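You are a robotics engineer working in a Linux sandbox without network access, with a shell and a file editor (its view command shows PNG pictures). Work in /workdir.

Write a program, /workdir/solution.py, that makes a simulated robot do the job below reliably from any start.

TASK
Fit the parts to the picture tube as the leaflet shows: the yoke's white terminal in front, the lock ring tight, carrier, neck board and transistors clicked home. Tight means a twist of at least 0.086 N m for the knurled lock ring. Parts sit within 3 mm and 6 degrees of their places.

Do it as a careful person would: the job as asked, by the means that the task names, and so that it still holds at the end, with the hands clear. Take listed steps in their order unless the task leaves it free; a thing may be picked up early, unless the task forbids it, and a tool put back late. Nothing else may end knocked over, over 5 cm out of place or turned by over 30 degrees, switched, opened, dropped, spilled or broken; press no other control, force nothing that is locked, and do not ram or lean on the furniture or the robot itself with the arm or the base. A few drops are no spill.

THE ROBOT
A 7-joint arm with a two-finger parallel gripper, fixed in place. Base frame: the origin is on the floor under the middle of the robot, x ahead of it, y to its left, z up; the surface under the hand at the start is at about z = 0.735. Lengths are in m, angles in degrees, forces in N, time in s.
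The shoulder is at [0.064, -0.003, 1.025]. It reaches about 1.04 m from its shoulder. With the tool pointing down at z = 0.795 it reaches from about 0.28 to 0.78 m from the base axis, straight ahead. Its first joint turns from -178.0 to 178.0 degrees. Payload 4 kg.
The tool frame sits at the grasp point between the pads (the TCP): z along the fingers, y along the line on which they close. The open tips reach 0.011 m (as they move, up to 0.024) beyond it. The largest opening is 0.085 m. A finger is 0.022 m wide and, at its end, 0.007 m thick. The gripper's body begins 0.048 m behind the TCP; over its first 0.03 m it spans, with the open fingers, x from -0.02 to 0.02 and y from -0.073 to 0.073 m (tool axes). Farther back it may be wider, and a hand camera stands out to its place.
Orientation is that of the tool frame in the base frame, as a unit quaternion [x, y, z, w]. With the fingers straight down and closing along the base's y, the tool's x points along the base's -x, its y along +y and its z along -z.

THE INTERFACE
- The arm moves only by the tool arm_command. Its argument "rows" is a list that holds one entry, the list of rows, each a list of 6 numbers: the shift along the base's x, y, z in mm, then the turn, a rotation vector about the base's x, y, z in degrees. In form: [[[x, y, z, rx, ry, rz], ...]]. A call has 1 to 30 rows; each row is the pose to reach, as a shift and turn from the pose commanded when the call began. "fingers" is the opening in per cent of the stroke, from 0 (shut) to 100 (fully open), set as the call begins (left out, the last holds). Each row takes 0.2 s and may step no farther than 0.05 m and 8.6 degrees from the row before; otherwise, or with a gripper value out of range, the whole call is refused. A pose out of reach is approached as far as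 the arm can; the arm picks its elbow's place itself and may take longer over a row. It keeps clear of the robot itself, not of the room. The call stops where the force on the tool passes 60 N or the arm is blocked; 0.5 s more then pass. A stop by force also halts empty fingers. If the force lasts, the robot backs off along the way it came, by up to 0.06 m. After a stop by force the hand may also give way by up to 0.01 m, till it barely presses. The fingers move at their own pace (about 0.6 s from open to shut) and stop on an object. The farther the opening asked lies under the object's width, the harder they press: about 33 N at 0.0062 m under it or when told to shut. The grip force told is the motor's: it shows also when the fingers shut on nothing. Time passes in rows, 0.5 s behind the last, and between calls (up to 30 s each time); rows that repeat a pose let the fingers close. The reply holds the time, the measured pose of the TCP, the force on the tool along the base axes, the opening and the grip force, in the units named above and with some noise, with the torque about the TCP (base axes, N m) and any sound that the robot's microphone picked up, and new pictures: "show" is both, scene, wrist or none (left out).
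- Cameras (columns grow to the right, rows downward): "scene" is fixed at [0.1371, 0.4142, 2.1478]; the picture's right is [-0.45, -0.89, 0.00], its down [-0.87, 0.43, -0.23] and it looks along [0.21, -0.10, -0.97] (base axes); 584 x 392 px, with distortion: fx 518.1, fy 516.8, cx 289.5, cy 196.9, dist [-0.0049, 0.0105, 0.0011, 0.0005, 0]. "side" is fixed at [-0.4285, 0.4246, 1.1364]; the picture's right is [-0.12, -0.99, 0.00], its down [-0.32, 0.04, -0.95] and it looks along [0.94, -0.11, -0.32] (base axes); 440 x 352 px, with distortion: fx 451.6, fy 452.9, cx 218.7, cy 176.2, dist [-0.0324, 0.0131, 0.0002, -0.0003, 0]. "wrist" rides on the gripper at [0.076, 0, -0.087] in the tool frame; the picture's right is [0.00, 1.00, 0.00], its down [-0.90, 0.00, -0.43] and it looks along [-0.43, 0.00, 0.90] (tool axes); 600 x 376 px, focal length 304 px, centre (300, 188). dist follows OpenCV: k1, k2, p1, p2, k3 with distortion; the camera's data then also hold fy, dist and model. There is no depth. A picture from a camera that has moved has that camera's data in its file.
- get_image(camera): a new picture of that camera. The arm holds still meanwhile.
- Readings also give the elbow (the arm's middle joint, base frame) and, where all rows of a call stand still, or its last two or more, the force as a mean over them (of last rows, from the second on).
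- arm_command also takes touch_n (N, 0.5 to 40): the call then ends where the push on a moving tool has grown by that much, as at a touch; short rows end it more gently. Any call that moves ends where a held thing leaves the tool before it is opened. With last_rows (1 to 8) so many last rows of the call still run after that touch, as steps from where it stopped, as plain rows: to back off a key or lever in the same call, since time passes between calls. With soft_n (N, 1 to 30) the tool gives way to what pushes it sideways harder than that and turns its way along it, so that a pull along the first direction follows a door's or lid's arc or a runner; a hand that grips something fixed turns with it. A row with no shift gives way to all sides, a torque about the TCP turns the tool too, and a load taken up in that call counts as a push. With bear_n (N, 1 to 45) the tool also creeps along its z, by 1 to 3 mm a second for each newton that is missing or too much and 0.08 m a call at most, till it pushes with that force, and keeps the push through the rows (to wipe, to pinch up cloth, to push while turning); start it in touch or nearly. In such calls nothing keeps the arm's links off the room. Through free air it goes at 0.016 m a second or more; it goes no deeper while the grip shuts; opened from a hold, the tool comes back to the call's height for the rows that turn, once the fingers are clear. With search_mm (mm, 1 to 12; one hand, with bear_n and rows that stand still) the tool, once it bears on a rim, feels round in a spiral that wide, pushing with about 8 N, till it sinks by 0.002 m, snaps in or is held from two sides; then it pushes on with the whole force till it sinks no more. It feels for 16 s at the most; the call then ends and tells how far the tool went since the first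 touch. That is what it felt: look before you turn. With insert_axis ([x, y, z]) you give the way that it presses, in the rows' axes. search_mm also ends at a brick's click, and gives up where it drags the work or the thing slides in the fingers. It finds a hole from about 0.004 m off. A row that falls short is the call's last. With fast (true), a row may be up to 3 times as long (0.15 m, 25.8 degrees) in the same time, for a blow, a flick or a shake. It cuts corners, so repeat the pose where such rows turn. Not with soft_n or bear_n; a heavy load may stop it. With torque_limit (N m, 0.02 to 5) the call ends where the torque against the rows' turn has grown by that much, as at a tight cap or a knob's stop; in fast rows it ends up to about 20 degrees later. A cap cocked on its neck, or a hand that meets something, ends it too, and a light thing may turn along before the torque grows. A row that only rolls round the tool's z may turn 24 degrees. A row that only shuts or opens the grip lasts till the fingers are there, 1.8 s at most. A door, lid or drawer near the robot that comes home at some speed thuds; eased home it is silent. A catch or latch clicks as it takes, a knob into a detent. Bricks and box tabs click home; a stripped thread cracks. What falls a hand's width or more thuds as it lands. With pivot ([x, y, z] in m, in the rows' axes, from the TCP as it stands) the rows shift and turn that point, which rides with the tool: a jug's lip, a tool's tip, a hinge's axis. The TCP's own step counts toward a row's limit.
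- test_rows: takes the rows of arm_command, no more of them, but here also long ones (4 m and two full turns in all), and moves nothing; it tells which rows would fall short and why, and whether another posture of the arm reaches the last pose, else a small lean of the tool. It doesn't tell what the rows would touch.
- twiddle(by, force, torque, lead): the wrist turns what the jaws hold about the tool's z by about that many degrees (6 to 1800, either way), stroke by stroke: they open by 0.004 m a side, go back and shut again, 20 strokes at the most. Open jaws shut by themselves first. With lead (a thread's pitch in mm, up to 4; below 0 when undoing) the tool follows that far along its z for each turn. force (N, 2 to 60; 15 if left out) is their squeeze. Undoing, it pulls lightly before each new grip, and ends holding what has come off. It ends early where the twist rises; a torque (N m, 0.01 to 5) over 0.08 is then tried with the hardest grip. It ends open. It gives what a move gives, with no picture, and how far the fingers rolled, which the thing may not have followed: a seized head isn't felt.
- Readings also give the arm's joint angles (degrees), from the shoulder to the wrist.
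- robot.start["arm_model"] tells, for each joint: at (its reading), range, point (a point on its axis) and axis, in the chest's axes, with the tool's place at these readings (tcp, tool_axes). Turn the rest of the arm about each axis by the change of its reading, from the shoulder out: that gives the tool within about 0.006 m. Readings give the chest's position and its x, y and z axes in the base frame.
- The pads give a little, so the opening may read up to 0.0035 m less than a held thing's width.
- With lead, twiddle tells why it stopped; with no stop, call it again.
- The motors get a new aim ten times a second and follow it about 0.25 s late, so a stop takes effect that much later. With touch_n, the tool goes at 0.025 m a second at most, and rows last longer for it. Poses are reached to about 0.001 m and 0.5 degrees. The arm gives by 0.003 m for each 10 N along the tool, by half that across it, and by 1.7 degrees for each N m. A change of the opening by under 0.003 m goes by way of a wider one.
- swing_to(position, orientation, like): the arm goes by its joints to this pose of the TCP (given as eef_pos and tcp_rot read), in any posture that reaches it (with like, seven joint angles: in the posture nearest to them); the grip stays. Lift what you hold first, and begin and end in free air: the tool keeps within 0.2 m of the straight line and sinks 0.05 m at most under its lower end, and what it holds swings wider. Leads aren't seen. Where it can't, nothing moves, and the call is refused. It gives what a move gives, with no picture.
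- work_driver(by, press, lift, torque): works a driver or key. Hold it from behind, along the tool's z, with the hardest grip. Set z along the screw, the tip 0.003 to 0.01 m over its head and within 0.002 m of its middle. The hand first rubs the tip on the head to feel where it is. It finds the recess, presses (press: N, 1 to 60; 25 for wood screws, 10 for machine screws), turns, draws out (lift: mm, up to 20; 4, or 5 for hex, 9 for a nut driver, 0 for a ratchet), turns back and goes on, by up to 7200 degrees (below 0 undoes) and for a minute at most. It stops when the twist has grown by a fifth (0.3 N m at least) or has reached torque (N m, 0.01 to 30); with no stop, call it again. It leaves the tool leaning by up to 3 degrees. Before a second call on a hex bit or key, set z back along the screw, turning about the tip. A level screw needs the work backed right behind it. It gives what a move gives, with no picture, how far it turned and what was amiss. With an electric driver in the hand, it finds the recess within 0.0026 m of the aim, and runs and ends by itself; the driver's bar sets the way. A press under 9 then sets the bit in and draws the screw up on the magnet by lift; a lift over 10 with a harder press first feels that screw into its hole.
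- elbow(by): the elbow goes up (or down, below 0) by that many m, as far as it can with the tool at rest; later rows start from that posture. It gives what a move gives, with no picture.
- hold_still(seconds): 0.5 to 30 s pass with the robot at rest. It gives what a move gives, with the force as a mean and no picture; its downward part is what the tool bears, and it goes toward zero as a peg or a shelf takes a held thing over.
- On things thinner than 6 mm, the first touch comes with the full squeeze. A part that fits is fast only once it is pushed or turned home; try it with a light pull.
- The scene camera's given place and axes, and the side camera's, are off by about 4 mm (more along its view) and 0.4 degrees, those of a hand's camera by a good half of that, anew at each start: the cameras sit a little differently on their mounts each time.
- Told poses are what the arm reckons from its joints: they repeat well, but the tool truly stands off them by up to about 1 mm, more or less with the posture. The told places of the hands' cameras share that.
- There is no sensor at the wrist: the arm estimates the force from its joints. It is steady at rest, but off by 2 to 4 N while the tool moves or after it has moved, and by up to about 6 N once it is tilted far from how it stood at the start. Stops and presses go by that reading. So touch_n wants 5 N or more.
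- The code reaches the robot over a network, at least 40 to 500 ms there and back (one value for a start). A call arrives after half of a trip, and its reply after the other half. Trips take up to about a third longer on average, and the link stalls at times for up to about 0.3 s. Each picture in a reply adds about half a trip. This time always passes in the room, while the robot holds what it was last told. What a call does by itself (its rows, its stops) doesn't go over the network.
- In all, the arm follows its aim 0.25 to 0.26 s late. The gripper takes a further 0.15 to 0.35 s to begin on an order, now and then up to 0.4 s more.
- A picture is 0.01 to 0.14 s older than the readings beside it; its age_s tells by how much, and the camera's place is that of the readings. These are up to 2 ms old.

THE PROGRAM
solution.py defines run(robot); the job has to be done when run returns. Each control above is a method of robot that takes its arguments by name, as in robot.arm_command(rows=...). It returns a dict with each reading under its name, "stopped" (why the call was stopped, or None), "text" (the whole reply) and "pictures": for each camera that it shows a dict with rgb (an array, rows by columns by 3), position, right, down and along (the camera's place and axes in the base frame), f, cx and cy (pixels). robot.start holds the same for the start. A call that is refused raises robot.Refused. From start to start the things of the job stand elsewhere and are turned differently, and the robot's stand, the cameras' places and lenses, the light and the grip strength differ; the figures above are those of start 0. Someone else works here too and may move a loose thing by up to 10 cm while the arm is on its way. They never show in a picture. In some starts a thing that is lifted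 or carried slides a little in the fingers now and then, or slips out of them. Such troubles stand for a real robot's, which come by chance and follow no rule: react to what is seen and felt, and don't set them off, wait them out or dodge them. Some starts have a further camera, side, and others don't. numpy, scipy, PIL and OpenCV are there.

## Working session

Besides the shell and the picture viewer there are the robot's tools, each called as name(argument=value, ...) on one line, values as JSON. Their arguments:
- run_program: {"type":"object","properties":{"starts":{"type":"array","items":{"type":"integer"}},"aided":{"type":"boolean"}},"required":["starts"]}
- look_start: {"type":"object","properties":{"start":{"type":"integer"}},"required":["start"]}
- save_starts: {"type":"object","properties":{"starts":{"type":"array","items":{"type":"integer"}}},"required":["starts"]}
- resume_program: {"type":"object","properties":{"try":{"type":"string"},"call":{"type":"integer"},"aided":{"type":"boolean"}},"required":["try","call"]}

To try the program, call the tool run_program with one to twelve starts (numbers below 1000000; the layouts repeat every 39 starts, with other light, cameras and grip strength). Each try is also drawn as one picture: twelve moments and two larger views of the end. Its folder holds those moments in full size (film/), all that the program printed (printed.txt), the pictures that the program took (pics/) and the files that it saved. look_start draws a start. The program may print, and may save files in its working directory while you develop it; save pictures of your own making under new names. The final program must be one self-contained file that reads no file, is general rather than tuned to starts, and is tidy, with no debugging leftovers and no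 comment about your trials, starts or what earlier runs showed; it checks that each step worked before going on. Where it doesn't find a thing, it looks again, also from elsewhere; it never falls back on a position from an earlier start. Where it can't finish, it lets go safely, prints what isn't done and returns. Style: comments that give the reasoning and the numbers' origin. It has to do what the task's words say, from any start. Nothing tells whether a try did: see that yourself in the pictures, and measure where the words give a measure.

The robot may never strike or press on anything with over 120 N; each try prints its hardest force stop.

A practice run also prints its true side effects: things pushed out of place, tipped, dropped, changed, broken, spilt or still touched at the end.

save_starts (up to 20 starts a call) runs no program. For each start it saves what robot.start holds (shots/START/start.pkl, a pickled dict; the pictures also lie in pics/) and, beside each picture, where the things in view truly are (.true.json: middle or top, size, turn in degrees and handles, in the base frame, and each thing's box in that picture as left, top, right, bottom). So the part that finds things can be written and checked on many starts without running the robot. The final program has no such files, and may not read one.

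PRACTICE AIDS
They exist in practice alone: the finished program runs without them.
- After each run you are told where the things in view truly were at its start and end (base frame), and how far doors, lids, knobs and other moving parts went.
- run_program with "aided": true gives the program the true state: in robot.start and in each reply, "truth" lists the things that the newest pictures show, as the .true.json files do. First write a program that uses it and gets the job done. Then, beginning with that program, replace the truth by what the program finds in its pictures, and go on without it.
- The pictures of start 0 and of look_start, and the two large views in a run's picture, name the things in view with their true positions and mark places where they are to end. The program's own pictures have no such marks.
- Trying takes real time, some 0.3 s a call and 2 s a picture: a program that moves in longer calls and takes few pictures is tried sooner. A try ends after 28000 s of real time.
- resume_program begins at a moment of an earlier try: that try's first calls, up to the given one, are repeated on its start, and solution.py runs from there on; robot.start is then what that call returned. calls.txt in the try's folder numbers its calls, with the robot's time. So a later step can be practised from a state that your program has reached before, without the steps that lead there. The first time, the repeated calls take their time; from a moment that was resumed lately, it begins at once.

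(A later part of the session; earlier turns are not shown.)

```bash
cd /workdir; cat src/40_arm.py
```

```text
# --------------------------------------------------------------------------------------------- arm

# From the arm's model: its first two axes meet here, the links are 420 and 314 long, and the wrist's
# middle lies 310 behind the TCP.  712 of the full 734 keeps the elbow bent.
SHOULDER, UPPER_ARM, FOREARM, HAND, STRETCH = np.array([60.0, 0, 1025]), 420, 314, 310, 712
DOWN = pose(turn=(180, 0, 0))  # fingers down, camera toward +x
LEAN_COST = 0.7  # what a degree of lean counts against a grip, in the measure of Grip.cost


class Setback(Exception):
    """A step did not work; the reason is the message."""


class OutOfReach(Setback):
    pass


def lean_of(tool):
    return 180 - tilt_of(tool)


def bearing(place):
    return np.degrees(np.arctan2(place[1] - SHOULDER[1], place[0] - SHOULDER[0]))


def split(tool):
    """The tool's lean off the vertical (a rotation vector) and its roll: 0 with the camera on the far side."""
    axis = np.cross([0, 0, -1], tool[:3, 2])
    lean = unit(axis) * np.degrees(np.arctan2(norm(axis), -tool[2, 2]))
    return lean, wrap(yaw_of(pose(turn=-lean) @ tool) - bearing(tool[:3, 3]))


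def join(place, lean, roll):
    return pose(place, lean) @ spin(roll + bearing(place)) @ DOWN


def to_wrist(tool):
    return tool[:3, 3] - HAND * tool[:3, 2] - SHOULDER


def strained(tool):
    """Whether the elbow would be too straight, or joint 6 within 7 degrees of its end at 117."""
    wrist = to_wrist(tool)
    length = max(norm(wrist), 200)
    if length > STRETCH:
        return True
    rise = np.arcsin(wrist[2] / length) - np.arccos((length ** 2 + FOREARM ** 2 - UPPER_ARM ** 2) / (2 * length * FOREARM))
    return np.array([*np.cos(rise) * unit(wrist[:2]), np.sin(rise)]) @ tool[:3, 2] < np.cos(np.radians(110))


def reachable(tool):
    """Whether the arm is at ease there: the wrist off the body and the bench, joint 7 off its end at 175."""
    wrist = to_wrist(tool)
    return norm(wrist) > 260 and norm(wrist[:2]) > 150 and lean_of(tool) < 62 and abs(split(tool)[1]) < 150 and not strained(tool)


def within_reach(tool):
    """The same place, with the fingers pointing outward as far as it takes to reach it."""
    lean, tool = spin(bearing(tool[:3, 3])), tool.copy()
    outward = (lean @ pose(turn=(0, -0.5, 0)) @ inv(lean))[:3, :3]
    for _ in range(100):
        if not strained(tool):
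            break
        tool[:3, :3] = outward @ tool[:3, :3]
    return tool


def hand_points(opening):
    """Points on the fingers, their links, the palm, the camera and the wrist, in the tool's frame."""
    half, tip = opening / 2, fingertip(opening)
    finger = np.concatenate([grid(steps(11, 5.5), [half, half + 7], tip - np.arange(0, 21, 5)),
                             grid(steps(11, 11), [half, half + 15], [tip - 28, tip - 38]),
                             grid(steps(20, 20), [half + 15, half + 30], [-35, -48, -78])])
    wrist = [moved(spin(angle), grid([48], [0], np.arange(-100, -300, -45))) for angle in range(0, 360, 30)]
    return np.concatenate([finger, finger * [1, -1, 1], grid(steps(20, 5), steps(20, 5), [-48]),
                           grid([45, 68, 92], steps(46, 23), [-72, -112]), *wrist])


def hold(grip, lean, tips, aside):
    """The tool's pose in a part's frame.

    A lean about the closing axis points the fingers toward the camera's side.  Their lower corner is then at
    the height tips, and the part's axis crosses their end this far aside of its middle.  Fingers that are
    nearly square to that axis reach 4 past it instead.
    """
    sine = np.sin(np.radians(lean))
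    return (pose((grip.middle, 0, tips + 11 * abs(sine) - aside * sine), (0, 0, grip.heading)) @ pose(turn=(0, -lean, 0))
            @ DOWN @ pose((aside, 0, 4 * (abs(lean) > 60) - fingertip(grip.width))))


def ways_to_hold(part):
    """All grips, best first: their cost, how much of the part's side the pads cover, and hold's arguments."""
    ways, leans = [], [*steps(30, 5), *np.outer([37, 45, 52, 60, 75, 90], [1, -1]).flat]
    for grip, lean, (rank, tips), aside in product(part.grips, leans, enumerate(part.tips), steps(6, 3)):
        sine = np.sin(np.radians(lean))
        cover = part.shape.high[2] - (tips + 11 * abs(sine) - aside * sine)
        # Pads that cover under 3 tend to ride up over the part; 6 leaves room for the arm's and the camera's errors.
        if cover > 1.7:
            cost = grip.cost + 6 * rank + 0.6 * abs(aside) + 5 * max(6 - cover, 0)
            ways.append((cost, cover, grip, lean, tips, aside))
    return sorted(ways, key=lambda way: way[0] + LEAN_COST * abs(way[3]))


def pinches(part, held, width):
    """Whether a pad, taken 1.5 larger all round, would meet the part's mark before it meets its side."""
    if not part.marked:
        return False
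    x, y, z = moved(held, part.shape.mark).T
    return ((np.abs(x) < 12.5) & (np.abs(y) > width / 2 + 0.1) & (z < fingertip(width) + 1.5)).any()


def route(start, goals, step=40):
    """Poses from start through the goals.  The roll never passes 180, where the seventh joint ends."""
    poses = []
    for goal in goals:
        first, last = (np.array([*tool[:3, 3], *split(tool)[0], split(tool)[1]]) for tool in (start, goal))
        turn = abs(last[6] - first[6]) + norm(last[3:6] - first[3:6]) + abs(bearing(last) - bearing(first))
        for between in np.linspace(first, last, int(max(norm(last[:3] - first[:3]) / step, turn / 6)) + 2)[1:]:
            poses.append(within_reach(join(between[:3], between[3:6], between[6])))
        start = goal
    return poses


class Arm:
    """The robot's controls in terms of poses."""

    def __init__(self, robot):
        self.robot, self.lens, self.clicks = robot, Lens(), 0
        self.note(robot.start, True)

    def note(self, reply, adrift):
        """Takes in a reply; adrift says that the commanded pose is now the measured one."""
        self.reply, self.opening = reply, reply["width"] * 1000
        self.tool = pose(np.array(reply["eef_pos"]) * 1000, Rotation.from_quat(reply["tcp_rot"]).as_rotvec(degrees=True))
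        self.clicks += any(line.startswith("heard") and ("snap" in line or "click" in line)
                           for line in reply["text"].splitlines())
        if adrift:
            self.aim = self.tool.copy()

    @property
    def wound_up(self):
        """Whether joints 1 and 3 have wound up against each other, or joint 7 is near its end."""
        joints = np.abs(self.reply["joint angles"])
        return joints[2] > 50 or joints[6] > 155

    def call(self, control, **arguments):
        try:
            return control(**arguments)
        except self.robot.Refused as refusal:
            raise Setback(str(refusal)) from refusal

    def send(self, poses, look=False, **options):
        """Runs through the poses; tells whether it got to the last."""
        while poses:
            # A call takes 30 rows, and a rotation vector is only unambiguous under 180 degrees.
            turns = [turn_of(tool @ inv(self.aim)) for tool in poses[:30]]
            count = next((k for k, turn in enumerate(turns) if k and norm(turn) > 160), len(turns))
            rows = [[*map(float, tool[:3, 3] - self.aim[:3, 3]), *map(float, turn)] for tool, turn in zip(poses, turns[:count])]
            last, poses = poses[count - 1], poses[count:]
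            reply = self.call(self.robot.arm_command, rows=[rows], show="wrist" if look and not poses else "none", **options)
            short = bool(reply["stopped"]) or "out of reach" in reply["text"]
            self.aim = last
            self.note(reply, short)
            if short:
                return False
        return True

    def move(self, *goals, opening=None, step=40, **options):
        """A move through free air, with one more row at the end for the arm to come to rest."""
        if opening is not None:
            options["fingers"] = min(100.0, opening / 0.85)
        poses = route(self.aim, goals, step)
        if not self.send(poses + poses[-1:], **options):
            raise Setback(self.reply["stopped"]) if self.reply["stopped"] else OutOfReach("a pose was out of reach")

    def settle(self, goal):
        """The joints stick by up to 1 mm; aiming past the goal by most of the miss brings that under 0.4."""
        for _ in range(3):
            miss = goal[:3, 3] - self.tool[:3, 3]
            if norm(miss[:2]) < 0.4:
                break
            self.send([pose(0.7 * miss) @ self.aim] * 2)

    def feel(self, shift, force, **options):
        """Goes slowly by a shift, and no farther than to a touch of this force; tells whether it touched."""
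        count = int(np.clip(np.ceil(norm(shift) / 2), 1, 30))
        return not self.send([pose(np.array(shift) * (k + 1) / count) @ self.aim for k in range(count)], touch_n=force, **options)

    def set_fingers(self, opening, **options):
        self.send([self.aim] * 4, fingers=min(100.0, opening / 0.85), **options)

    def swing(self, tool):
        """Goes to a pose in the plain posture, elbow up and no joint wound up; failing that, straight there."""
        like = [float(angle) for angle in (bearing(tool[:3, 3]), 30, 0, 65, 0, 85, split(tool)[1])]
        try:
            self.note(self.robot.swing_to(position=list(tool[:3, 3] / 1000), like=like,
                                          orientation=list(Rotation.from_matrix(tool[:3, :3]).as_quat())), True)
        except self.robot.Refused:
            self.move(tool)

    def twist(self, by, torque):
        """Turns what is between the fingers along a thread of pitch 2; gives how far, and whether it came tight."""
        self.note(self.call(self.robot.twiddle, by=by, force=15, torque=torque, lead=2 if by > 0 else -2), True)
        return abs(self.reply["fingers rolled"]), "twist" in (self.reply["stopped"] or "")

    def view(self):
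        """The wrist picture that came with the last reply, or else a new one."""
        if "wrist" not in self.reply["pictures"]:
            self.send([self.aim], look=True)
        return View(self.reply["pictures"]["wrist"], self.tool, self.opening, self.lens)
```

```bash
cd /workdir; sed -n 1,330p src/50_job.py
```

```text
# --------------------------------------------------------------------------------------------- job

HIGH = 1030  # at this height of the TCP a held part clears the finished tube (981) by 13 or more
SPARE = 12  # how much wider than a part the fingers open round it
FLAT = [3, 3, 0.01, 0.01, 0.01, 3]  # the spread of a thing that stands on a known level
# Spots in the tube's frame for the camera to look straight down on.  From 380 up it takes in 750 x 290
# clear of the fingers, so the first three cover the mat; the others see round the tube and behind it.
MAT_SPOTS = (-270, -90), (260, -170), (300, -20)
TUBE_SPOTS = (130, 20), (0, -130), (-130, 20)

Plan = namedtuple("Plan", "cost tool width cover")


class Job:
    def __init__(self, robot):
        self.robot, self.arm, self.parts = robot, Arm(robot), leaflet()
        self.mat = self.tube = self.leaflet = None
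        self.places = {}  # where each part was last seen, unless it is held or fitted
        self.homes = {}  # where the parts with a holder were laid out
        self.strays = set()  # parts that were dropped or moved, and may lie anyhow
        self.shunned = []  # poses of the tool at which a grip has failed
        self.fitted = []
        # The held part's pose in the tool's frame, now and when it was gripped, its place before, the grip's width.
        self.held = self.gripped = self.lay = self.width = None

    # ---- what is where

    def over(self, x, y, z, heading=90, lean=0):
        """A pose of the tool in the tube's frame."""
        return self.tube @ pose((x, y, z), (0, 0, heading)) @ pose(turn=(0, -lean, 0)) @ DOWN

    def seat(self, part):
        return self.tube @ pose(part.seat)

    def rest(self, part):
        """Where the part is let go: its seat, or the start of its thread."""
        return raised(self.seat(part), part.thread)

    def tilts(self, part):
        """The tilts to look for a part at from afar: propped up on some edge or, after a fall, on its side."""
        return [30, 95] if part in self.strays else [] if part.holder else [30]

    def note(self, part, place):
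        """Notes where a loose part is, and with it where its holder is."""
        self.places[part] = place
        if part.holder and part not in self.strays and as_laid_out(part, place):
            self.homes[part] = place

    def scenery(self):
        """The tube and what is on it, as (shape, place) pairs."""
        return [(TUBE, self.tube)] + [(part.shape, self.seat(part)) for part in self.fitted]

    def obstacles(self, part):
        """What the hand must keep off while it handles this part, each with a margin for how well it is known."""
        return ([(TUBE, self.tube, 1.5), (FUNNEL, self.tube, 2), (LEAFLET, self.leaflet @ pose(turn=(-30, 0, 0)), 5),
                 (MAT_SHAPE, self.mat, 0.7), (TABLE, self.mat, 0.7)]
                + [(other.shape, self.seat(other), 0.7) for other in self.fitted]
                + [(other.holder, home, 0.7) for other, home in self.homes.items()]
                + [(other.shape, place, 3.5) for other, place in self.places.items() if other is not part])

    def clear(self, tool, openings, part):
        """Whether the hand can come down to this pose at each of these openings."""
        points = moved(tool, np.concatenate([hand_points(opening) for opening in openings]))
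        return all(shape.gap(moved(inv(place), points)).min() >= margin for shape, place, margin in self.obstacles(part))

    def entry(self, part):
        """The height under which the part's foot is round the neck or in its socket."""
        return part.seat[2] + 6 if part.seat[2] > NECK_TOP else NECK_TOP

    def threaded(self, part, place):
        """Whether the part is on its way down to its seat, or on it."""
        off = moved(inv(self.seat(part)), place[:3, 3])
        return norm(off[:2]) < 6 and off[2] > -6 and place[2, 3] < self.entry(part)

    # ---- looking

    def travel(self, goal, **options):
        """Goes straight to a pose close by; to any other up, across above everything, and down."""
        arm = self.arm
        far = norm((goal - arm.aim)[:2, 3]) > 25 or norm(turn_of(goal @ inv(arm.aim))) > 25
        # Past a lean of 25 the camera or a finger hangs lower than a held part, by 1 mm a degree at most.
        height = HIGH + max(lean_of(arm.aim) - 25, lean_of(goal) - 25, 0)
        if not (far and arm.wound_up):
            with suppress(OutOfReach):
                return arm.move(*[at_least(tool, height) for tool in (arm.aim, goal) if far], goal, **options)
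        # The arm's posture is in the way.  A swing gives it a fresh one, but may sink by 50 as it goes.
        with suppress(OutOfReach):
            arm.move(at_least(arm.aim, height + 50))
        arm.swing(within_reach(at_least(goal, height + 50)))
        arm.move(goal, **options)

    def overlook(self, spot, roll):
        """The lowest pose over a spot, 70 or more above it and fingers down, in which the hand has 20 to spare."""
        tools = (within_reach(join((*spot[:2], z), (0, 0, 0), roll)) for z in np.arange(spot[2] + 70, HIGH + 100, 20))
        return next(tool for tool in tools if tool[2, 3] > HIGH or self.clear(raised(tool, -20), [70, 85], None))

    def look_from(self, tool, **options):
        self.travel(tool, look=True, **options)
        return self.arm.view()

    def begin(self):
        """Finds mat and tube, calibrates the wrist camera on the tube and looks the parts over."""
        arm, scene = self.arm, self.robot.start["pictures"]["scene"]
        arm.move(at_least(arm.aim, 1050), opening=85)
        asides = [40, -80]
        while not (views := self.find_tube(scene)):
            if not asides:
                raise Setback("the tube was not found")
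            arm.move(spin(asides.pop(0)) @ arm.aim)  # the arm may have stood in the overhead camera's way
            scene = self.robot.get_image(camera="scene")["pictures"]["scene"]
        overhead = self.look_down(MAT_SPOTS)
        self.mat = fit(overhead, MAT_SHAPE, self.mat, [20, 20, 0.01, 0.01, 0.01, 2], self.scenery(), (25, 20, 12, 6, 3, 2))
        self.leaflet = find_leaflet(views + overhead, self.mat)
        self.take_stock(overhead)

    def find_tube(self, scene):
        """Goes over the mat that the overhead picture shows; gives the views of the tube if they all agree on it."""
        arm = self.arm
        self.mat, contrast = find_mat(scene)
        if contrast < 0.1:
            return None
        self.tube = self.mat @ pose((0, 55, 0))  # a first guess: the middle of the mat's far part
        arm.swing(within_reach(self.over(0, 0, 1070)))
        arm.lens = Lens()
        views = [arm.view()]
        bare = moved(self.mat, grid(steps(120, 10), np.arange(-150, -60, 10), [MAT]))
        arm.lens.mat_colour = np.median(lookup(views[0].rgb, views[0].pixels(bare)), 0)
        if not self.spot_tube(views[0]):
            return None
        for tool in [self.over(0, 0, 1000, heading) for heading in (0, 90, 180)] + [self.over(0, -70, 1010)]:
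            arm.move(tool, look=True)
            views.append(arm.view())
        self.tube = calibrate(views, self.tube)
        return views if merit(views, TUBE, self.tube) > 0.45 and norm(arm.lens.offset[:3, 3]) < 15 else None

    def spot_tube(self, view):
        """Looks for the tube within 120 and 30 degrees of where it is thought to be; tells whether it is there."""
        seeds, others = [self.tube @ spin(yaw) for yaw in steps(30, 3)], self.scenery()[1:]
        starts = scan(view, TUBE, seeds, grid(steps(120, 4), steps(120, 4), [0]), 4, others)
        # Height and tilt are left free to judge it by, as the camera may not be calibrated yet.
        place, score = best_fit([view], TUBE, starts[:3], [3, 3, 5, 1, 1, 3], others)
        if score > 0.3:
            self.tube = fit([view], TUBE, pose(moved(place, TUBE.middle) * [1, 1, 0], (0, 0, yaw_of(place))), FLAT, others)
        return score > 0.3

    def track(self, view, others=()):
        """Keeps up with the tube, which stands loose.  Once the board is on, it is the nearer landmark."""
        board = next((part for part in self.fitted if part.shape is BOARD), None)
        shape, place = (BOARD, self.seat(board)) if board else (TUBE, self.tube)
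        others = [thing for thing in [*self.scenery(), *others] if thing[0] is not shape]
        found, score = best_fit([view], shape, [place], FLAT, others)
        if score < LIKELY:
            for heading in (90, 0, 180):
                if self.spot_tube(self.look_from(self.over(0, -40, 1070, heading))):
                    raise Setback("the tube has been moved")
            raise Setback("the tube was not found")
        # One view, with a part in the way, can be 1.5 off.  The calibration is better, so it takes more to overrule it.
        shifted = norm((found - place)[:2, 3]) > 2 or abs(yaw_of(inv(place) @ found)) > 1.5
        if board or shifted and score > merit([view], shape, place, others) + 0.15:
            self.tube = found @ inv(place) @ self.tube

    def look_down(self, spots):
        """Views straight down on the spots.  The camera looks 25.5 degrees inward, which this lean undoes."""
        tools = [within_reach(self.over(x, y - 31, HIGH, 90, 25.5)) for x, y in spots]
        return [self.look_from(tool, opening=85) for tool in tools if norm(to_wrist(tool)[:2]) > 100]

    def on_bench(self, spots):
        """Which spots are on the mat or near it, but short of the leaflet, whose drawings look like the parts."""
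        along, across, _ = np.moveaxis(moved(inv(self.mat), spots), -1, 0)
        return (np.abs(along) < 600) & (across > -205) & (moved(inv(self.leaflet), spots)[..., 1] < -12)

    def take_stock(self, views):
        """Notes where the loose parts are."""
        def possible(spots):
            return self.on_bench(spots) & (np.abs(moved(inv(self.tube), spots)[..., :2]) > (108, 90)).any(-1)

        self.places = {}
        for part, place in census(views, self.parts[len(self.fitted):], self.tilts, self.scenery(), possible).items():
            self.note(part, place)

    def leads(self, part):
        """Places to try for a part: where it was, where it is in a new look round, then anything like it anywhere."""
        if part in self.places:
            yield self.places[part]
        self.strays.add(part)
        views = self.look_down(MAT_SPOTS)
        self.take_stock(views)
        taken = [moved(place, other.shape.middle) for other, place in self.places.items()]
        if part in self.places:
            yield self.places[part]
        views += self.look_down(TUBE_SPOTS)

        def possible(spots):
            return self.on_bench(spots) & np.all([norm((spots - spot)[..., :2], axis=-1) > 25 for spot in taken], 0)

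        for _ in range(4):
            for place in census(views, [part], self.tilts, self.scenery(), possible).values():
                taken.append(moved(place, part.shape.middle))
                yield place

    def another_view(self, views, spot):
        """Adds the view of a spot from the side that is farthest from all the views so far."""
        def novelty(roll):
            return min(abs(roll - split(view.tool)[1]) for view in views)

        views.append(self.look_from(self.overlook(spot, max((0, -80, 80), key=novelty)), opening=85))

    def find_mark(self, part, place, views):
        """The place with the part's turn put beyond doubt; gloss or the neck can hide a mark from one side."""
        while part.marked:
            turned, lead = best_turn(views, part, place, part.period / 2, self.scenery())
            if lead > 2.5 or len(views) > 2:
                return turned
            self.another_view(views, place[:3, 3])
        return place

    def look_at(self, part, guess, views):
        """The part's place from close views, of which the last is new; None if the part is not there."""
        tilts, others = [30, 95], self.scenery()
        for reach in (10, 50):
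            place, score = locate(views[-1:], part, guess, reach, tilts, others)
            if score > LIKELY + 0.05 * (reach > 10):
                break
        else:
            return None
        if norm((moved(place, part.shape.middle) - moved(guess, part.shape.middle))[:2]) > 15:
            del views[:-1]  # it has been moved since
            self.strays.add(part)
        elif len(views) > 1:
            place = guess
        # Unless it stands as laid out, it takes two sides to tell its height and tilt.
        if len(views) == 1 and not as_laid_out(part, place):
            self.another_view(views, place[:3, 3])
        if len(views) > 1:
            place, score = locate(views, part, place, 6, tilts, others)
        return self.find_mark(part, place, views) if score > LIKELY else None

    def in_hand(self, view, part):
        """Measures how the part sits in the fingers; it may have slid along them, or turned or nodded between them."""
        shape, others, expected = part.shape, self.scenery(), view.tool @ self.held
        shifts = grid(steps(4, 0.5), steps(2, 0.5), [0]) @ view.tool[:3, :3].T
        starts = [expected, *scan(view, shape, [expected], shifts, 0.5, others)]
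        place, score = best_fit([view], shape, starts, part.spread(1, 0.3, 1, 2), others)
        # Slides are reckoned from the grip, so that errors do not add up.
        pads = view.tool @ pose((0, 0, fingertip(self.width) - 4))
        origin = view.tool @ self.gripped @ spin(yaw_of(inv(self.gripped) @ self.held) * bool(part.marked))
        seeds = [pads @ pose(turn=(0, nod, 0)) @ inv(pads) @ origin @ spin(yaw)
                 for nod in steps(24, 6) for yaw in (steps(12, 6) if part.angular else [0])]
        shifts = grid(steps(6, 1), steps(2, 1), np.arange(-3, 9)) @ view.tool[:3, :3].T
        slid, worth = best_fit([view], shape, scan(view, shape, seeds, shifts, 1, others)[:3], part.spread(2, 2, 5, 8), others)
        # One view tells little about depth, least of a small part, so a slide or a nod must fit clearly better.
        if worth > score + 3.5 / shape.size:
            place, score = slid, worth
        if part.marked and mark_of(view, shape, place, others)[1].sum() > 7:
            place, _ = best_turn([view], part, place, 30, others)
        if score > LIKELY:
            self.held = inv(view.tool) @ place
        return score > LIKELY

    def on_tube(self, part, views):
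        """The part's place on its seat or stuck above it; None if it is not there."""
        shape, seat, others = part.shape, self.seat(part), self.scenery()
        place, score = best_fit(views, shape, [seat], part.spread(0.5, 0.5, 1, 3), others)
        seeds = [seat @ spin(yaw) for yaw in (steps(24, 6) if part.angular else [0])]
        starts = scan(views[-1], shape, seeds, grid([0], [0], np.arange(0, self.entry(part) - part.seat[2] + 2)), 1, others)
        stuck, worth = best_fit(views, shape, starts[:2], part.spread(1, 2, 5, 8), others)
        if worth > score + 0.1:
            place, score = stuck, worth
        return self.find_mark(part, place, views) if score > LIKELY else None

    def inspect(self, part, lift=0):
        """Looks at the part on the tube and notes its place there, if any; tells whether it is this far over its seat."""
        height, views = max(NECK_TOP, part.seat[2] + part.shape.high[2]) + 36, []
        self.places.pop(part, None)
        # The first look is at the lug or tab head on, or past the neck at the terminal; a second settles any doubt.
        for heading in (0, 60) if part.shape in (YOKE, CLAMP) else (90, 30):
            views.append(self.look_from(self.over(*part.seat[:2], height, heading), opening=70))
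            self.track(views[-1], [(part.shape, raised(self.seat(part), lift))])
            if (place := self.on_tube(part, views)) is None:
                self.strays.add(part)
                return False
            goal = raised(self.seat(part), lift)
            off = inv(goal) @ place
            # The task allows 3 and 6 degrees; the rest is left for the picture's own error.
            level = norm(off[:3, 3]) < 2.2 and tilt_of(off) < 4
            self.places[part] = goal @ spin(yaw_of(off)) if level else place
            if level and abs(wrap(yaw_of(off), part.period or 1)) < 4.5:
                return True
        return False

    # ---- planning

    def landing(self, part, held, width, target, period):
        """The tool's pose from which a part so held is left on a target; None if the hand has no room there.

        The part can be left in any turn of its period.  Where the palm would meet the neck or the fingertips
        the ring below, it is let go a little early and slides the rest.
        """
        aloft = target[2, 3] > 800
        way_down = self.entry(part) + 12 - target[2, 3] if aloft else 50
        tools = sorted((target @ spin(turn) @ inv(held) for turn in range(0, 360, period or 15)), key=lambda tool: abs(split(tool)[1]))
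        tools = [tool for tool in tools if reachable(tool) and reachable(raised(tool, way_down))]
        tools = tools[:3] if aloft else tools  # round the neck there is the same room on all sides
        fingers = pose((0, held[1, 3], 0))  # they are wherever the part is, up to 2 off the hand's middle
        for drop, tool in product(np.arange(0, 0.5 if part.clicks else 12, 0.5), tools):
            if self.clear(raised(tool @ fingers, drop), [width], part):
                return raised(tool, drop)
        return None

    def plan(self, part, place):
        """The best way to grip the part at this place; None if there is none."""
        best, threaded = None, self.threaded(part, place)
        for cost, cover, grip, lean, tips, aside in ways_to_hold(part):
            if best and cost + LEAN_COST * abs(lean) >= best.cost:
                break
            held = inv(hold(grip, lean, tips, aside))
            tool = place @ inv(held)
            # Fingers that do not close on the level push the part along before they have it.
            cost += (LEAN_COST * max(abs(lean), lean_of(tool)) + 40 * abs(tool[2, 1])
                     + norm(turn_of(tool @ inv(self.arm.aim))) / 15 + sum(30 * alike(tool, bad) for bad in self.shunned))
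            if (not best or cost < best.cost) and not pinches(part, held, grip.width) \
                    and reachable(tool) and reachable(raised(tool, 20)) \
                    and self.clear(tool, [grip.width, grip.width + SPARE], part):
                # A grip that will not do on the tube costs a second one, and a third if it can't stand the part up.
                direct = (abs(lean) <= 20 or part.angular) and (threaded or self.landing(
                    part, held, grip.width, self.rest(part), part.period) is not None)
                stands = abs(lean) <= 60 and moved(inv(held), hand_points(grip.width))[:, 2].min() > 1.4
                cost += 0 if direct else 40 if stands else 80
```

```bash
cd /workdir; sed -n 331,620p src/50_job.py
```

```text
                if not best or cost < best.cost:
                    best = Plan(cost, tool, grip.width, cover)
        return best

    # ---- handling

    def hover(self, part, place, tool):
        """A pose above a grip, square to its closing axis, with the fingertips over all that stands round."""
        top = self.entry(part) + 30 if self.threaded(part, place) else 802
        up = unit(np.array([0, 0, 1]) - tool[2, 1] * tool[:3, 1])
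        return pose(up * max(20, (top - moved(tool, (0, 0, 24))[2]) / up[2])) @ tool

    def close_in(self, part, place):
        """Goes over a place and looks again till the plan holds; None if the part is not there or can't be gripped."""
        views, last = [], None  # last is the plan that the newest view was taken for
        for _ in range(6):
            self.note(part, place)
            plan = self.plan(part, place)
            if plan and (self.threaded(part, place) or last and last.width == plan.width and alike(last.tool, plan.tool)):
                return plan
            if plan and (views or lean_of(plan.tool) < 21):
                tool, opening, last = self.hover(part, place, plan.tool), plan.width + SPARE, plan
            elif not views:  # a tilt seen from afar is too unsure to lean the hand for
                tool, opening = self.overlook(moved(place, part.shape.middle), 0), 85
            else:
                break
            views.append(self.look_from(within_reach(tool), opening=opening))
            if (place := self.look_at(part, place, views)) is None:
                break
        del self.places[part]
        return None

    def fetch(self, part):
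        arm = self.arm
        plan = next(filter(None, (self.close_in(part, place) for place in self.leads(part))), None)
        if not plan:
            raise Setback("it was not found where the hand can get at it")
        tool, self.width, self.lay = plan.tool, plan.width, self.places.pop(part)
        above = self.hover(part, self.lay, tool)
        if not reachable(above):
            above = raised(tool, 20)
        self.travel(above, opening=self.width + SPARE)
        arm.settle(above)
        # A ring that lies flat is only caught with the fingertips bearing on the ground; 2.3 lower makes that 4 N.
        touched = arm.feel((tool - above)[:3, 3] - [0, 0, 2.3 * (plan.cover < 3)], 8)
        if not touched or arm.tool[2, 3] < tool[2, 3] + 2:
            arm.set_fingers(0)
        # The pads give by up to 3.5.  Fingers that met something on their way down are still open.
        if not -5.5 < arm.opening - self.width < 2.5:
            self.shunned.append(tool)
            self.release(part)
            raise Setback("the fingers did not close on it")
        # The pads centre the part between them, so only the tool's other two misses stay in the grip.
        self.held = self.gripped = inv(tool @ pose(moved(inv(tool), arm.tool[:3, 3]) * [1, 0, 1])) @ self.lay
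        if not self.threaded(part, self.lay):
            arm.move(raised(arm.aim, 20), step=5)

    def release(self, part):
        """Opens the fingers and draws them up.  Between two transistors there is only room for a crack."""
        arm = self.arm
        cramped = self.held is not None and part.angular and not self.clear(raised(arm.tool, 3), [self.width + SPARE], part)
        arm.set_fingers(self.width + (1.5 if cramped else SPARE - 2))
        self.held = None
        arm.move(raised(arm.aim, 20), step=10)

    def resting_places(self, part):
        """Where to leave the held part, with the period of each place: its holder, upright on the mat, or as it lay."""
        if part in self.homes:
            yield self.homes[part], part.period
        spots = moved(self.mat, grid(steps(380, 20), steps(140, 20), [MAT]))
        room = np.min([shape.gap(moved(inv(place), spots + [0, 0, 8])) for shape, place, _ in self.obstacles(part)
                       if shape not in (MAT_SHAPE, TABLE)], 0)
        # It wants 80 of room all round, and to be 400 to 580 from the shoulder, where the hand can lean any way.
        faults = np.maximum(80 - room, 0) * 2 + np.maximum(np.abs(norm((spots - SHOULDER)[:, :2], axis=1) - 490) - 90, 0)
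        spots = spots[np.argsort(faults + norm(spots - self.arm.aim[:3, 3], axis=1) / 20)[:10]]
        if part.stands:
            yield from ((pose(spot), 0) for spot in spots)
        # With its top 70 degrees off the way to the robot, a hand leaning from there may have its camera up or down.
        for spot, turn in product(spots, (110, -110, 180)):
            lying = spin(bearing(spot) + turn - np.degrees(np.arctan2(*self.lay[1::-1, 2]))) @ self.lay
            yield pose(spot - [*moved(lying, part.shape.middle)[:2], part.shape.foot(lying)]) @ lying, 360

    def set_down(self, part):
        """Leaves the held part where it can be gripped anew."""
        arm = self.arm
        for target, period in self.resting_places(part):
            if (tool := self.landing(part, self.held, self.width, raised(target, 0.5), period)) is None:
                continue
            self.in_hand(self.look_from(raised(tool, 50)), part)
            if (tool := self.landing(part, self.held, self.width, raised(target, 0.5), period)) is None:
                continue
            self.travel(raised(tool, 50))
            arm.settle(raised(tool, 50))
            arm.feel((0, 0, -51.5), 8)
            left = arm.tool @ self.held
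            self.places[part] = raised(left, target[2, 3] - left[2, 3])
            return self.release(part)
        # Nothing suits this grip, so the part is laid down as it hangs.
        self.travel(join(target[:3, 3] + [0, 0, 110], (0, 0, 0), 0))
        arm.feel((0, 0, -110), 8)
        self.release(part)

    def line_up(self, part):
        """Brings the held part over its seat; gives the pose to go down to, or None if this grip will not do."""
        arm, settled = self.arm, False
        for look in range(4):
            tool = self.landing(part, self.held, self.width, self.rest(part), part.period)
            if tool is None:
                return None
            if self.threaded(part, arm.tool @ self.held):
                above = raised(tool, arm.aim[2, 3] - tool[2, 3])
            elif lean_of(inv(self.held)) > 27 and not part.angular:
                return None  # the camera would see too little of it to thread it on
            else:
                # 12 over the entry leaves room for the part to have slid down in the fingers.
                above = raised(tool, self.entry(part) + 12 - (tool @ self.held)[2, 3])
            settled = look and norm((above - arm.tool)[:3, 3]) < 2 and norm(turn_of(above @ inv(arm.tool))) < 3
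            self.travel(above, look=not settled)
            if settled or look == 3:
                arm.settle(above)
                return tool
            view = arm.view()
            if not self.in_hand(view, part):
                return None
            self.track(view, [(part.shape, view.tool @ self.held)])

    def push_home(self, part, tool, search):
        """Lowers the held part till the tool is at this pose; tells whether it got there, with a click if one is due."""
        arm, clicks = self.arm, self.arm.clicks

        def held_up():
            return arm.clicks == clicks and arm.tool[2, 3] > tool[2, 3] + 2.5

        # A click takes up to 10 N, for which the arm gives by 3.
        stuck = arm.feel((0, 0, tool[2, 3] - arm.tool[2, 3] - 4 * part.clicks), 10) and held_up()
        if arm.opening < self.width - 7:
            raise Setback("it slipped out")
        if stuck and search:
            arm.send([arm.aim] * 3, bear_n=12, search_mm=4, insert_axis=[0, 0, -1])
            arm.aim, stuck = arm.tool.copy(), held_up()
        if stuck or not part.clicks:
            return not stuck
        if arm.clicks == clicks:
            arm.feel((0, 0, -7), 20)
        if arm.clicks > clicks and arm.aim[2, 3] > tool[2, 3] - 3:  # the click can stop the push 2 short of home
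            arm.feel((0, 0, tool[2, 3] - arm.aim[2, 3] - 4), 15)
        return arm.clicks > clicks

    def deliver(self, part):
        """Takes the held part to its seat and lets go of it there."""
        arm = self.arm
        for attempt in range(4):
            tool = self.line_up(part)
            if tool is None:
                break
            if self.push_home(part, tool, search=attempt or part.clicks):
                if part.marked:
                    self.square_up(part)
                return self.release(part)
            arm.move(raised(arm.tool, 8), step=4)
        if self.threaded(part, arm.tool @ self.held):
            arm.feel((0, 0, self.entry(part) + 12 - (arm.tool @ self.held)[2, 3]), 10)
        self.set_down(part)
        raise Setback("it needs a new grip")

    def square_up(self, part):
        """Turns the held part about the neck, if it has turned in the fingers on its way down."""
        view = self.arm.view()
        self.in_hand(view, part)
        seat = self.seat(part)
        off = wrap(yaw_of(inv(seat) @ view.tool @ self.held), part.period)
        goal = seat @ spin(-off) @ inv(seat) @ self.arm.aim
        if abs(off) > 1.5 and reachable(goal):
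            self.arm.move(goal)

    def descend(self, tool, by):
        """Brings the open fingers straight down round a part on the neck."""
        self.travel(raised(tool, by), opening=self.width + SPARE)
        self.arm.settle(raised(tool, by))
        self.arm.feel((0, 0, -by), 8)

    def screw(self, part, way):
        """Works the lock ring down (1) or up (-1); tells whether it came tight at the end of its thread.

        Tight is 0.2 N m, twice what is asked, in the first degrees of a stroke.  The hand drifts off the ring in
        a long twiddle, so for each half turn (1 mm of thread) it is set back to where joint 7 has room for one.
        """
        arm, height, self.width = self.arm, self.places[part][2, 3] - part.seat[2], 42
        seated = join(self.seat(part)[:3, 3] + [0, 0, 4 + fingertip(self.width)], (0, 0, 0), 90 * way)
        self.descend(raised(seated, height), 35)
        for _ in range(12):
            tool = raised(seated, np.clip(height, 0, part.thread))
            arm.move(tool)
            arm.settle(tool)
            turned, stopped = arm.twist(180 * way, 0.2 if way > 0 else 0.5)
            height -= way * turned / 180
            # A stroke ends with the fingers open round the ring, unless they missed it or it has come off.
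            on_ring, fast = arm.opening > self.width + 6, stopped and turned < 15
            if fast or not on_ring or height > part.thread + 0.5:
                break
        self.release(part)
        arm.move(raised(arm.aim, 60))
        return on_ring and fast and height < 1.5

    def tighten(self, part):
        """Screws the lock ring home; tells whether it is tight there.  If not, it is run back up for a new start."""
        for _ in range(3):
            self.inspect(part, part.thread)
            if part not in self.places or self.places[part][2, 3] > self.rest(part)[2, 3] + 2.5:
                return False
            tight = self.screw(part, 1)
            if self.inspect(part) and tight:
                return True
            if part in self.places:
                self.screw(part, -1)
        return False

    def straighten(self, ring, twin):
        """A magnet ring that lands askew on another may have knocked that askew too; then both are turned as one."""
        arm, seat = self.arm, self.seat(ring)
        views = [self.look_from(self.over(0, 0, NECK_TOP + 36, heading), opening=70) for heading in (0, 45, 90)]
        place, _ = best_turn(views, ring, seat, 30, [*self.scenery()[:-1], (twin.shape, self.places[twin])])
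        if abs(yaw_of(inv(seat) @ place)) > 3:
            self.width, back = 42, seat @ inv(place)
            self.descend(place @ hold(Grip(90, self.width, 0, 0), 0, 0.8, 0), 50)
            arm.set_fingers(0)
            arm.move(back @ arm.aim)
            self.release(twin)
            self.places[twin] = back @ self.places[twin]

    def recover(self, part):
        """Frees the hand after a setback, unless it still holds the part; tells whether the part fell into place."""
        arm = self.arm
        if self.held is not None and arm.opening < self.width - 7:
            self.held = None
            self.release(part)
        if part in self.places and self.threaded(part, self.places[part]) and self.fitted and self.fitted[-1].shape is part.shape:
            self.straighten(self.fitted[-1], part)
        if self.held is None and part not in self.places and norm((arm.tool - self.seat(part))[:2, 3]) < 60:
            return self.inspect(part, part.thread) and not (part.clicks or part.thread)
        return False

    def install(self, part):
        """Fits a part and sees that it sits right; after a setback it finds out where the part is and goes on."""
        for attempt in range(10):
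            try:
                if attempt and self.recover(part):
                    break
                if self.held is None:
                    self.fetch(part)
                self.deliver(part)
                if self.tighten(part) if part.thread else self.inspect(part):
                    break
                raise Setback("it does not sit right")
            except Setback as setback:
                print(f"{part.name}: {setback}")
                self.strays.add(part)
        else:
            raise Setback("ten attempts failed")
        del self.places[part]
        self.fitted.append(part)

    def leave(self):
        """Puts down whatever is held and takes the hand well above the tube and toward the robot."""
        if self.held is not None:
            self.set_down(self.parts[len(self.fitted)])
        if self.tube is not None:
            self.travel(self.over(0, -130, 1060))


def run(robot):
    job = Job(robot)
    try:
        job.begin()
        for part in job.parts:
            job.install(part)
    except Setback as setback:
        print(f"Stopped: {setback}. Not done:", ", ".join(part.name for part in job.parts[len(job.fitted):]))
    try:
        job.leave()
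    except Setback as setback:
        print(f"The hand is not clear: {setback}")
```

```bash
cd /workdir; cat src/dev.py; cat build.sh; cat lg.sh; cat dv.py; cat plansim.py
```

```text
# ===== development only =====
import pickle, sys, time, builtins, traceback
np.set_printoptions(suppress=True,precision=1,linewidth=200)
REC=[]; LOG=open('log.txt','w'); J=[None]; T0=time.time()
DROP={}; FRAC=(0.1,0.95); SEED=0  # DROPS
class Abort(Exception): pass
def log(*a): print(f"{J[0].arm.reply['t']:6.1f}",*a,file=LOG,flush=True)
def _tpose(t):
    P=pose((*np.array(t['centre'][:2])*1000,t['foot_top_z'][0]*1000),(0,0,t['yaw']))
    if 'clamp' in t['name']: P=P@pose((-3.6,0,0))
    if 'tube' in t['name']: P[2,3]=0
    return P
def _err(part,place):
    job=J[0]; T=[t for t in job.arm.reply.get('truth') or [] if all(w in t['name'] for w in part.name.split()) and (part.name!='yoke' or 'clamp' not in t['name'])]
    if not T or place is None or 'fix' not in SC: return ''
    t=min(T,key=lambda t:norm((_tpose(t)-place)[:3,3])); d=SC['fix']@_tpose(t)
    return f"ERR{(place-d)[:3,3]@job.tube[:3,:3]} y{wrap(yaw_of(inv(d)@place),part.period or 1):.1f} truetilt {t['tilt']}"
def _rel(place,to=None):
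    if place is None: return None
    d=inv(J[0].tube if to is None else to)@place
    return f"{d[:3,3]} y{yaw_of(d):.1f} t{tilt_of(d):.1f}"
_view=Arm.view
def view(self):
    v=_view(self); job=J[0]; f=sys._getframe(1)
    if f.f_code.co_name=='look_from': f=f.f_back
    if f.f_code.co_name=='<listcomp>': f=f.f_back
    REC.append((f.f_code.co_name,self.reply['pictures']['wrist'],self.tool,self.opening,self.reply.get('truth'),self.lens.offset.copy(),self.lens.mat_colour.copy(),
      dict(n=len(job.fitted),tube=job.tube,held=job.held,width=job.width,place=job.places.get(job.parts[min(15,len(job.fitted))]),gripped=job.gripped)))
    return v
Arm.view=view
_note=Arm.note
def note(self,reply,adrift):
    _note(self,reply,adrift)
    if J[0]:
        for l in reply['text'].split('\n'):
            if l.startswith(('heard','fingers rolled')) or 'out of reach' in l or 'first touch' in l: log('     >',l[:200])
        if reply['stopped']: log('     > STOP',reply['stopped'][:70].replace('stopped in ',''),'w',round(self.opening,1),'F',reply['ft_force'],'at',moved(inv(J[0].tube),self.tool[:3,3]))
        if reply['t']>4000 or time.time()-T0>3500: raise Abort('time')
Arm.note=note
def wrapm(cls,name,after):
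    f=getattr(cls,name)
    def g(self,*a,**k):
        t=time.process_time(); r=f(self,*a,**k); SC['dt']=time.process_time()-t; after(self,r,*a,**k); return r
    setattr(cls,name,g)
SC={}
_bf=best_fit
def best_fit(views,shape,starts,spread,others=()):
    r=_bf(views,shape,starts,spread,others); SC.setdefault('s',[]).append(round(float(r[1]),2)); return r
def scores():
    return SC.pop('s',[])[-6:]
_loc=locate
def locate(views,part,guess,reach,*a):
    r=_loc(views,part,guess,reach,*a)
    if reach!=30: log(f'  locate#{len(REC)-1}',len(views),reach,_rel(r[0]),round(r[1],2),scores(),_err(part,r[0]))
    else: scores()
    return r
def _fix(s,r):
    if s.robot.start.get('truth'): SC['fix']=s.tube@inv(_tpose(s.robot.start['truth'][0]))
    log('begun: mat',_rel(s.mat),'leaflet',_rel(s.leaflet,s.mat))
wrapm(Job,'begin',_fix)
_bt=best_turn
def best_turn(views,part,place,half,others):
    r=_bt(views,part,place,half,others)
    if sys._getframe(1).f_code.co_name!='consider': log('    turn',len(views),round(yaw_of(inv(place)@r[0])),'lead',round(r[1],1))
    return r
wrapm(Job,'take_stock',lambda s,r,*a:log('stock: missing',[p.name for p in s.parts[len(s.fitted):] if p not in s.places],f"{SC['dt']:.0f}s"))
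wrapm(Job,'plan',lambda s,r,p,place:log('  plan',r and (f"c{r.cost:.0f} w{r.width} lean {lean_of(r.tool):.0f} roll {split(r.tool)[1]:.0f} inpart {_rel(r.tool@DOWN,place)}"),f"{SC['dt']:.1f}s"))
def _fetched(s,r,p):
    log('  fetched w',round(s.arm.opening,1),'J',np.round(s.arm.reply['joint angles']).astype(int))
    if 'rng' not in SC:
        SC['rng']=np.random.default_rng(int(s.robot.start['pictures']['wrist']['rgb'].sum())+SEED); SC['drop']={q:SC['rng'].uniform(*FRAC) for q in s.parts if SC['rng'].random()<DROP.get(q.name.split()[-1],DROP.get('*',0))}
    if p in SC['drop']:
        f=SC['drop'].pop(p); a=at_least(s.arm.aim,HIGH); t=s.landing(p,s.held,s.width,s.rest(p),p.period); b=at_least(s.over(0,0,HIGH) if t is None else t,HIGH)
        R=route(a,[b]); k=max(0,int(f*len(R))-2)
        s.arm.send(route(s.arm.aim,[a])+R[:k]); s.arm.send((R[k:k+4]+R[-1:])[:4],fingers=min(100,(s.width+15)/.85)); log('  DROPPED',round(f,2),_rel(s.arm.tool)); s.arm.set_fingers(0)
        raise Setback('dropped on purpose')
wrapm(Job,'fetch',_fetched)
def _felt(s,r,shift,*a):
    if not r and abs((s.tool-s.aim)[2,3])>1.3: log('    lag',(s.tool-s.aim)[:3,3],'shift',np.array(shift,float))
wrapm(Arm,'feel',_felt)
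wrapm(Job,'set_down',lambda s,r,p:log('  set down',_rel(s.places.get(p))))
wrapm(Arm,'swing',lambda s,r,p:log('  swing J',np.round(s.reply['joint angles']).astype(int)))
_ih=Job.in_hand
def in_hand(s,view,p):
    old=s.held; r=_ih(s,view,p); d=inv(old)@s.held
    log(f'  in_hand#{len(REC)-1}',r,'change',(s.held-old)[:3,3],f'y{yaw_of(d):.1f} t{tilt_of(d):.1f}',scores(),_err(p,view.tool@s.held)); return r
Job.in_hand=in_hand
_tr=Job.track
def track(s,view,others=()):
    old=s.tube; scores(); _tr(s,view,others)
    sc=scores()
    if s.tube is not old or sc[-1]<0.5: log('    track',_rel(s.tube,old),sc)
Job.track=track
wrapm(Job,'inspect',lambda s,r,p,*g:log(f'  inspect#{len(REC)-1}',r,_rel(s.places[p],s.seat(p)) if p in s.places else None,scores(),_err(p,s.places.get(p))))
_rl=Job.release
def release(s,p):
    log('  release at',s.held is not None and _rel(s.arm.tool@s.held,s.seat(p)) or '-','F',s.arm.reply['ft_force']); _rl(s,p)
Job.release=release
_in=Job.install
def install(s,p):
    log('==',p.name); SC['bad']=0; _in(s,p)
Job.install=install
_init=Job.__init__
def init(s,robot):
    _init(s,robot); J[0]=s
Job.__init__=init
_print=print
def print(*a,**k):
    _print(*a,**k)
    if 'file' not in k and J[0]:
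        log('!!!!',*a); SC['bad']=SC.get('bad',0)+1
        if SC['bad']>5: raise Abort('setbacks')
_run=run
def run(robot):
    try: _run(robot)
    except Abort as e: _print('ABORT',e)
    finally:
        log('end; real',round(time.time()-T0))
        pickle.dump((robot.start.get('truth'),J[0].mat,J[0].tube,REC),open('rec.pkl','wb'))
#!/bin/bash
cd /workdir
cat src/[0-9]*.py > final.py
if [ "$1" = dev ]; then cat final.py src/dev.py > solution.py; elif [ "$1" = final ]; then cp final.py solution.py; fi
python -c "import final"
#!/bin/bash
# condensed log: only what is unusual
for d in "$@"; do echo "### $d"; python - $d <<'P'
import sys,re
L=open(f'/workdir/runs/{sys.argv[1]}/log.txt').read().split('\n'); cur=''
for l in L:
    l=re.sub(r'\s+',' ',l).replace('truetilt','T').replace('[ ','[').replace('stopped in row','row').replace('the force on the tool changed by as much as was ask','touch').strip()
    if '==' in l: cur=l; continue
    odd='!!!!' in l or 'False' in l or 'STOP' in l and 'twist' not in l or 'thud' in l or 'out of reach' in l or 'survey' in l and '[]' not in l or 'first touch' in l or 'None' in l
    m=re.search(r'ERR\[([^\]]*)\] y(\S+)',l)
    if m:
        e=[abs(float(x)) for x in m[1].split()]
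        odd|=max(e[:2])>2.1 or e[2]>1.7 or abs(float(m[2]))>2.6
    m=re.search(r'change \[([^\]]*)\] y(\S+) t(\S+)',l)
    if m: odd|=max(abs(float(x)) for x in m[1].split())>2.4 or abs(float(m[2]))>4 or float(m[3])>4
    m=re.search(r'lean (\d+)',l)
    if m: odd|=int(m[1])>14
    if odd:
        if cur: print(cur); cur=''
        print('  ',l[:150])
print('  end',L[-2][:30])
P
done
from final import *
import tools, json, glob, pickle, time
from tools import sheet, loadpic
np.set_printoptions(suppress=True,precision=2,linewidth=200)
def mount(n):
    s=tools.start(n); T=np.eye(4); T[:3,:3]=Rotation.from_quat(s['tcp_rot']).as_matrix(); T[:3,3]=np.array(s['eef_pos'])*1000
    return inv(T)@View(s['pictures']['wrist'],T,85,Lens()).told
def tubepose(n):
    o,R=tools.tube(n); return pose(o*1000,(0,0,np.degrees(np.arctan2(R[1,0],R[0,0]))))
def load(path,n,lens,opening=85):
    p=loadpic(path); v=View(p,None,opening,lens); v.tool=v.told@inv(mount(n)); return v
def overlay(v,shape,place,half=None,size=400,others=(),draw=True):
    c=v.pixels(moved(place,shape.middle))
    if half is None: half=np.abs(v.pixels(moved(place,shape.edges[0]))-c).max()*1.2+3
    k=size/2/half
    M=np.array([[k,0,size/2-k*c[0]],[0,k,size/2-k*c[1]]])
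    im=cv2.warpAffine(v.rgb,M,(size,size),flags=cv2.INTER_CUBIC)
    im=(255*(im/255.)**0.75).astype(np.uint8)
    if draw:
        P,W,N=v.outline(shape,place,others)
        for p,w in zip(v.pixels(moved(place,P))*k+M[:,2],W):
            cv2.circle(im,(int(p[0]*8),int(p[1]*8)),9,(0,255,0) if w>0.52 else (0,255,255),-1,cv2.LINE_AA,3)
    return im
def evid(views,shape,place):
    s=0;n=0
    for v in views:
        P,W,N=v.outline(shape,place)
        off,cl=v.nearest_edges(v.pixels(moved(place,P)),N,2.5)
        s+=(W*cl*(np.exp(-(off/0.6)**2)+0.5*np.exp(-(off/1.6)**2))).sum(); n+=W.sum()
    return s/n
def tune(make,prm,views,place,spread=[3,3,.01,.01,.01,2],rounds=(2.0,1.0,0.5)):
    prm=dict(prm)
    for r in rounds:
        for k in prm:
            c=prm[k]+np.linspace(-r,r,11)
            e=[evid(views,make(**{**prm,k:x}),place) for x in c]
            prm[k]=round(float(c[np.argmax(e)]),2)
        place=fit(views,make(**prm),place,spread)
    print(prm,round(max(e),3)); return make(**prm),place
def rec(run):
    truth,mat,tube,R=pickle.load(open(f'runs/{run}/rec.pkl','rb')); L=Lens()
    return truth,mat,tube,[View(r[1],r[2],r[3],L) for r in R],L
def tpose(t):
    P=pose((*np.array(t['centre'][:2])*1000,t['foot_top_z'][0]*1000),(0,0,t['yaw']))
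    if 'clamp' in t['name']: P=P@pose((-3.6,0,0))
    if 'tube' in t['name']: P[2,3]=0
    return P
SH={'picture tube':TUBE,'deflection yoke':YOKE,'yoke clamp':CLAMP,'ring carrier':CARRIER,'white spacer ring':SPACER,'knurled lock ring':LOCK_RING,'neck board':BOARD}
for c in ('red','black','blue'): SH[c+' magnet ring']=magnet_ring(c)
for c in ('red','green','blue'): SH[c+' gun transistor']=transistor(c)
def rec2(run):
    truth,mat,tube,R=pickle.load(open(f'runs/{run}/rec.pkl','rb'))[:4]; V=[]
    for r in R:
        L=Lens(); L.offset,L.mat_colour=r[5],r[6]; v=View(r[1],r[2],r[3],L); v.tag=r[0]; v.truth=r[4]; V.append(v)
    return truth,mat,tube,V
PARTS=leaflet()
def rec3(run):
    truth,mat,tube,R=pickle.load(open(f'runs/{run}/rec.pkl','rb'))[:4]; V=[]
    for r in R:
        L=Lens(); L.offset,L.mat_colour=r[5],r[6]; v=View(r[1],r[2],r[3],L); v.tag=r[0]; v.truth=r[4]; v.__dict__.update(r[7]); V.append(v)
        v.part=PARTS[min(v.n,15)]
        v.scenery=[(TUBE,v.tube)]+[(p.shape,v.tube@pose(p.seat if p.shape is not LOCK_RING else (0,0,922))) for p in PARTS[:v.n]]
    if truth:
        fix=V[min(5,len(V)-1)].tube@inv(tpose(truth[0]))
        for v in V: v.fix=fix
    return V
def true_place(v,part=None,near=None):
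    part=part or v.part
    T=[t for t in v.truth or [] if all(w in t['name'] for w in part.name.split()) and (part.name!='yoke' or 'clamp' not in t['name'])]
    if not T: return None,None
    near=v.tool if near is None else near
    t=min(T,key=lambda t:norm((tpose(t)-near)[:3,3])); return v.fix@tpose(t),t
from dv import *
import sys
class FA:
    pass
def make(n,upto):
    T=tools.truth(n); j=Job.__new__(Job); j.parts=leaflet(); j.arm=FA()
    j.tube=tpose(T[0]); j.mat=find_mat(tools.start(n)['pictures']['scene'])[0]
    j.leaflet=j.mat@pose((0,250,BENCH)); j.places={}; j.homes={}; j.strays=set(); j.shunned=[]; j.fitted=j.parts[:upto]
    used=[]
    for p in j.parts:
        c=[t for t in T if all(w in t['name'] for w in p.name.split()) and (p.name!='yoke' or 'clamp' not in t['name']) and t not in used]
        if c: used.append(c[0]); pl=tpose(c[0])
        elif p.name=='blue transistor':
            r,g=[j.homes[q] for q in j.parts[-3:-1]]; pl=j.tube@pose((365,-71,752))
        else: continue
        if p.holder: j.homes[p]=pl
        if p not in j.fitted: j.places[p]=pl
    j.arm.aim=j.over(0,0,1030); return j
def lying(j,part,rng,tilt,side):
    while True:
        spot=moved(j.mat,(rng.uniform(-400,400),rng.uniform(-150,150),MAT))
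        room=min(sh.gap(moved(inv(pl),[spot+[0,0,8]])).min() for sh,pl,_ in j.obstacles(part) if sh not in (MAT_SHAPE,TABLE))
        if room>part.shape.size/2+3: break
    A=spin(rng.uniform(0,360))@pose(turn=(tilt,0,0))@spin(side)
    return pose(spot-[*moved(A,part.shape.middle)[:2],part.shape.foot(A)])@A,room
def chain(j,part,place,rng,noise=1):
    out=[]
    for k in range(4):
        seen=place
        if tilt_of(place)>1:
            piv=pose(part.shape.middle)
            seen=place@piv@pose(rng.normal(0,.4*noise,3),rng.normal(0,1.5*noise,3))@inv(piv)
            seen=raised(seen,part.shape.foot(place)-part.shape.foot(seen))
        j.places[part]=seen
        p=j.plan(part,seen)
        if not p: out.append('NOPLAN'); return out
        j.lay=j.places.pop(part); j.held=inv(p.tool)@seen; j.width=p.width; j.arm.aim=raised(p.tool,20)
        t=j.landing(part,j.held,j.width,j.rest(part),part.period)
        tag=f'w{p.width:.0f}l{lean_of(p.tool):.0f}i{lean_of(inv(j.held)):.0f}c{p.cover:.0f}'
        if t is not None and (part.angular or lean_of(inv(j.held))<27): out.append(tag+" OK"); return out
        for tg,per in j.resting_places(part):
            if (t:=j.landing(part,j.held,j.width,raised(tg,.5),per)) is not None: break
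        else: out.append(tag+' HANG'); return out
        left=t@j.held; place=raised(left,tg[2,3]-left[2,3]); j.arm.aim=raised(t,20)
        out.append(tag+f' down t{tilt_of(place):.0f}z{place[2,3]:.0f}')
    out.append('LOOP'); return out
if __name__=='__main__':
    k,tilt,side,N=map(int,sys.argv[1:5]); rng=np.random.default_rng(1)
    for n in rng.choice(39,N):
        j=make(n,k); part=j.parts[k]; j.strays.add(part)
        pl,room=lying(j,part,rng,tilt,side)
        print(n,f'r{norm((pl[:3,3]-SHOULDER)[:2]):.0f} room{room:.0f}',' | '.join(chain(j,part,pl,rng)))
```

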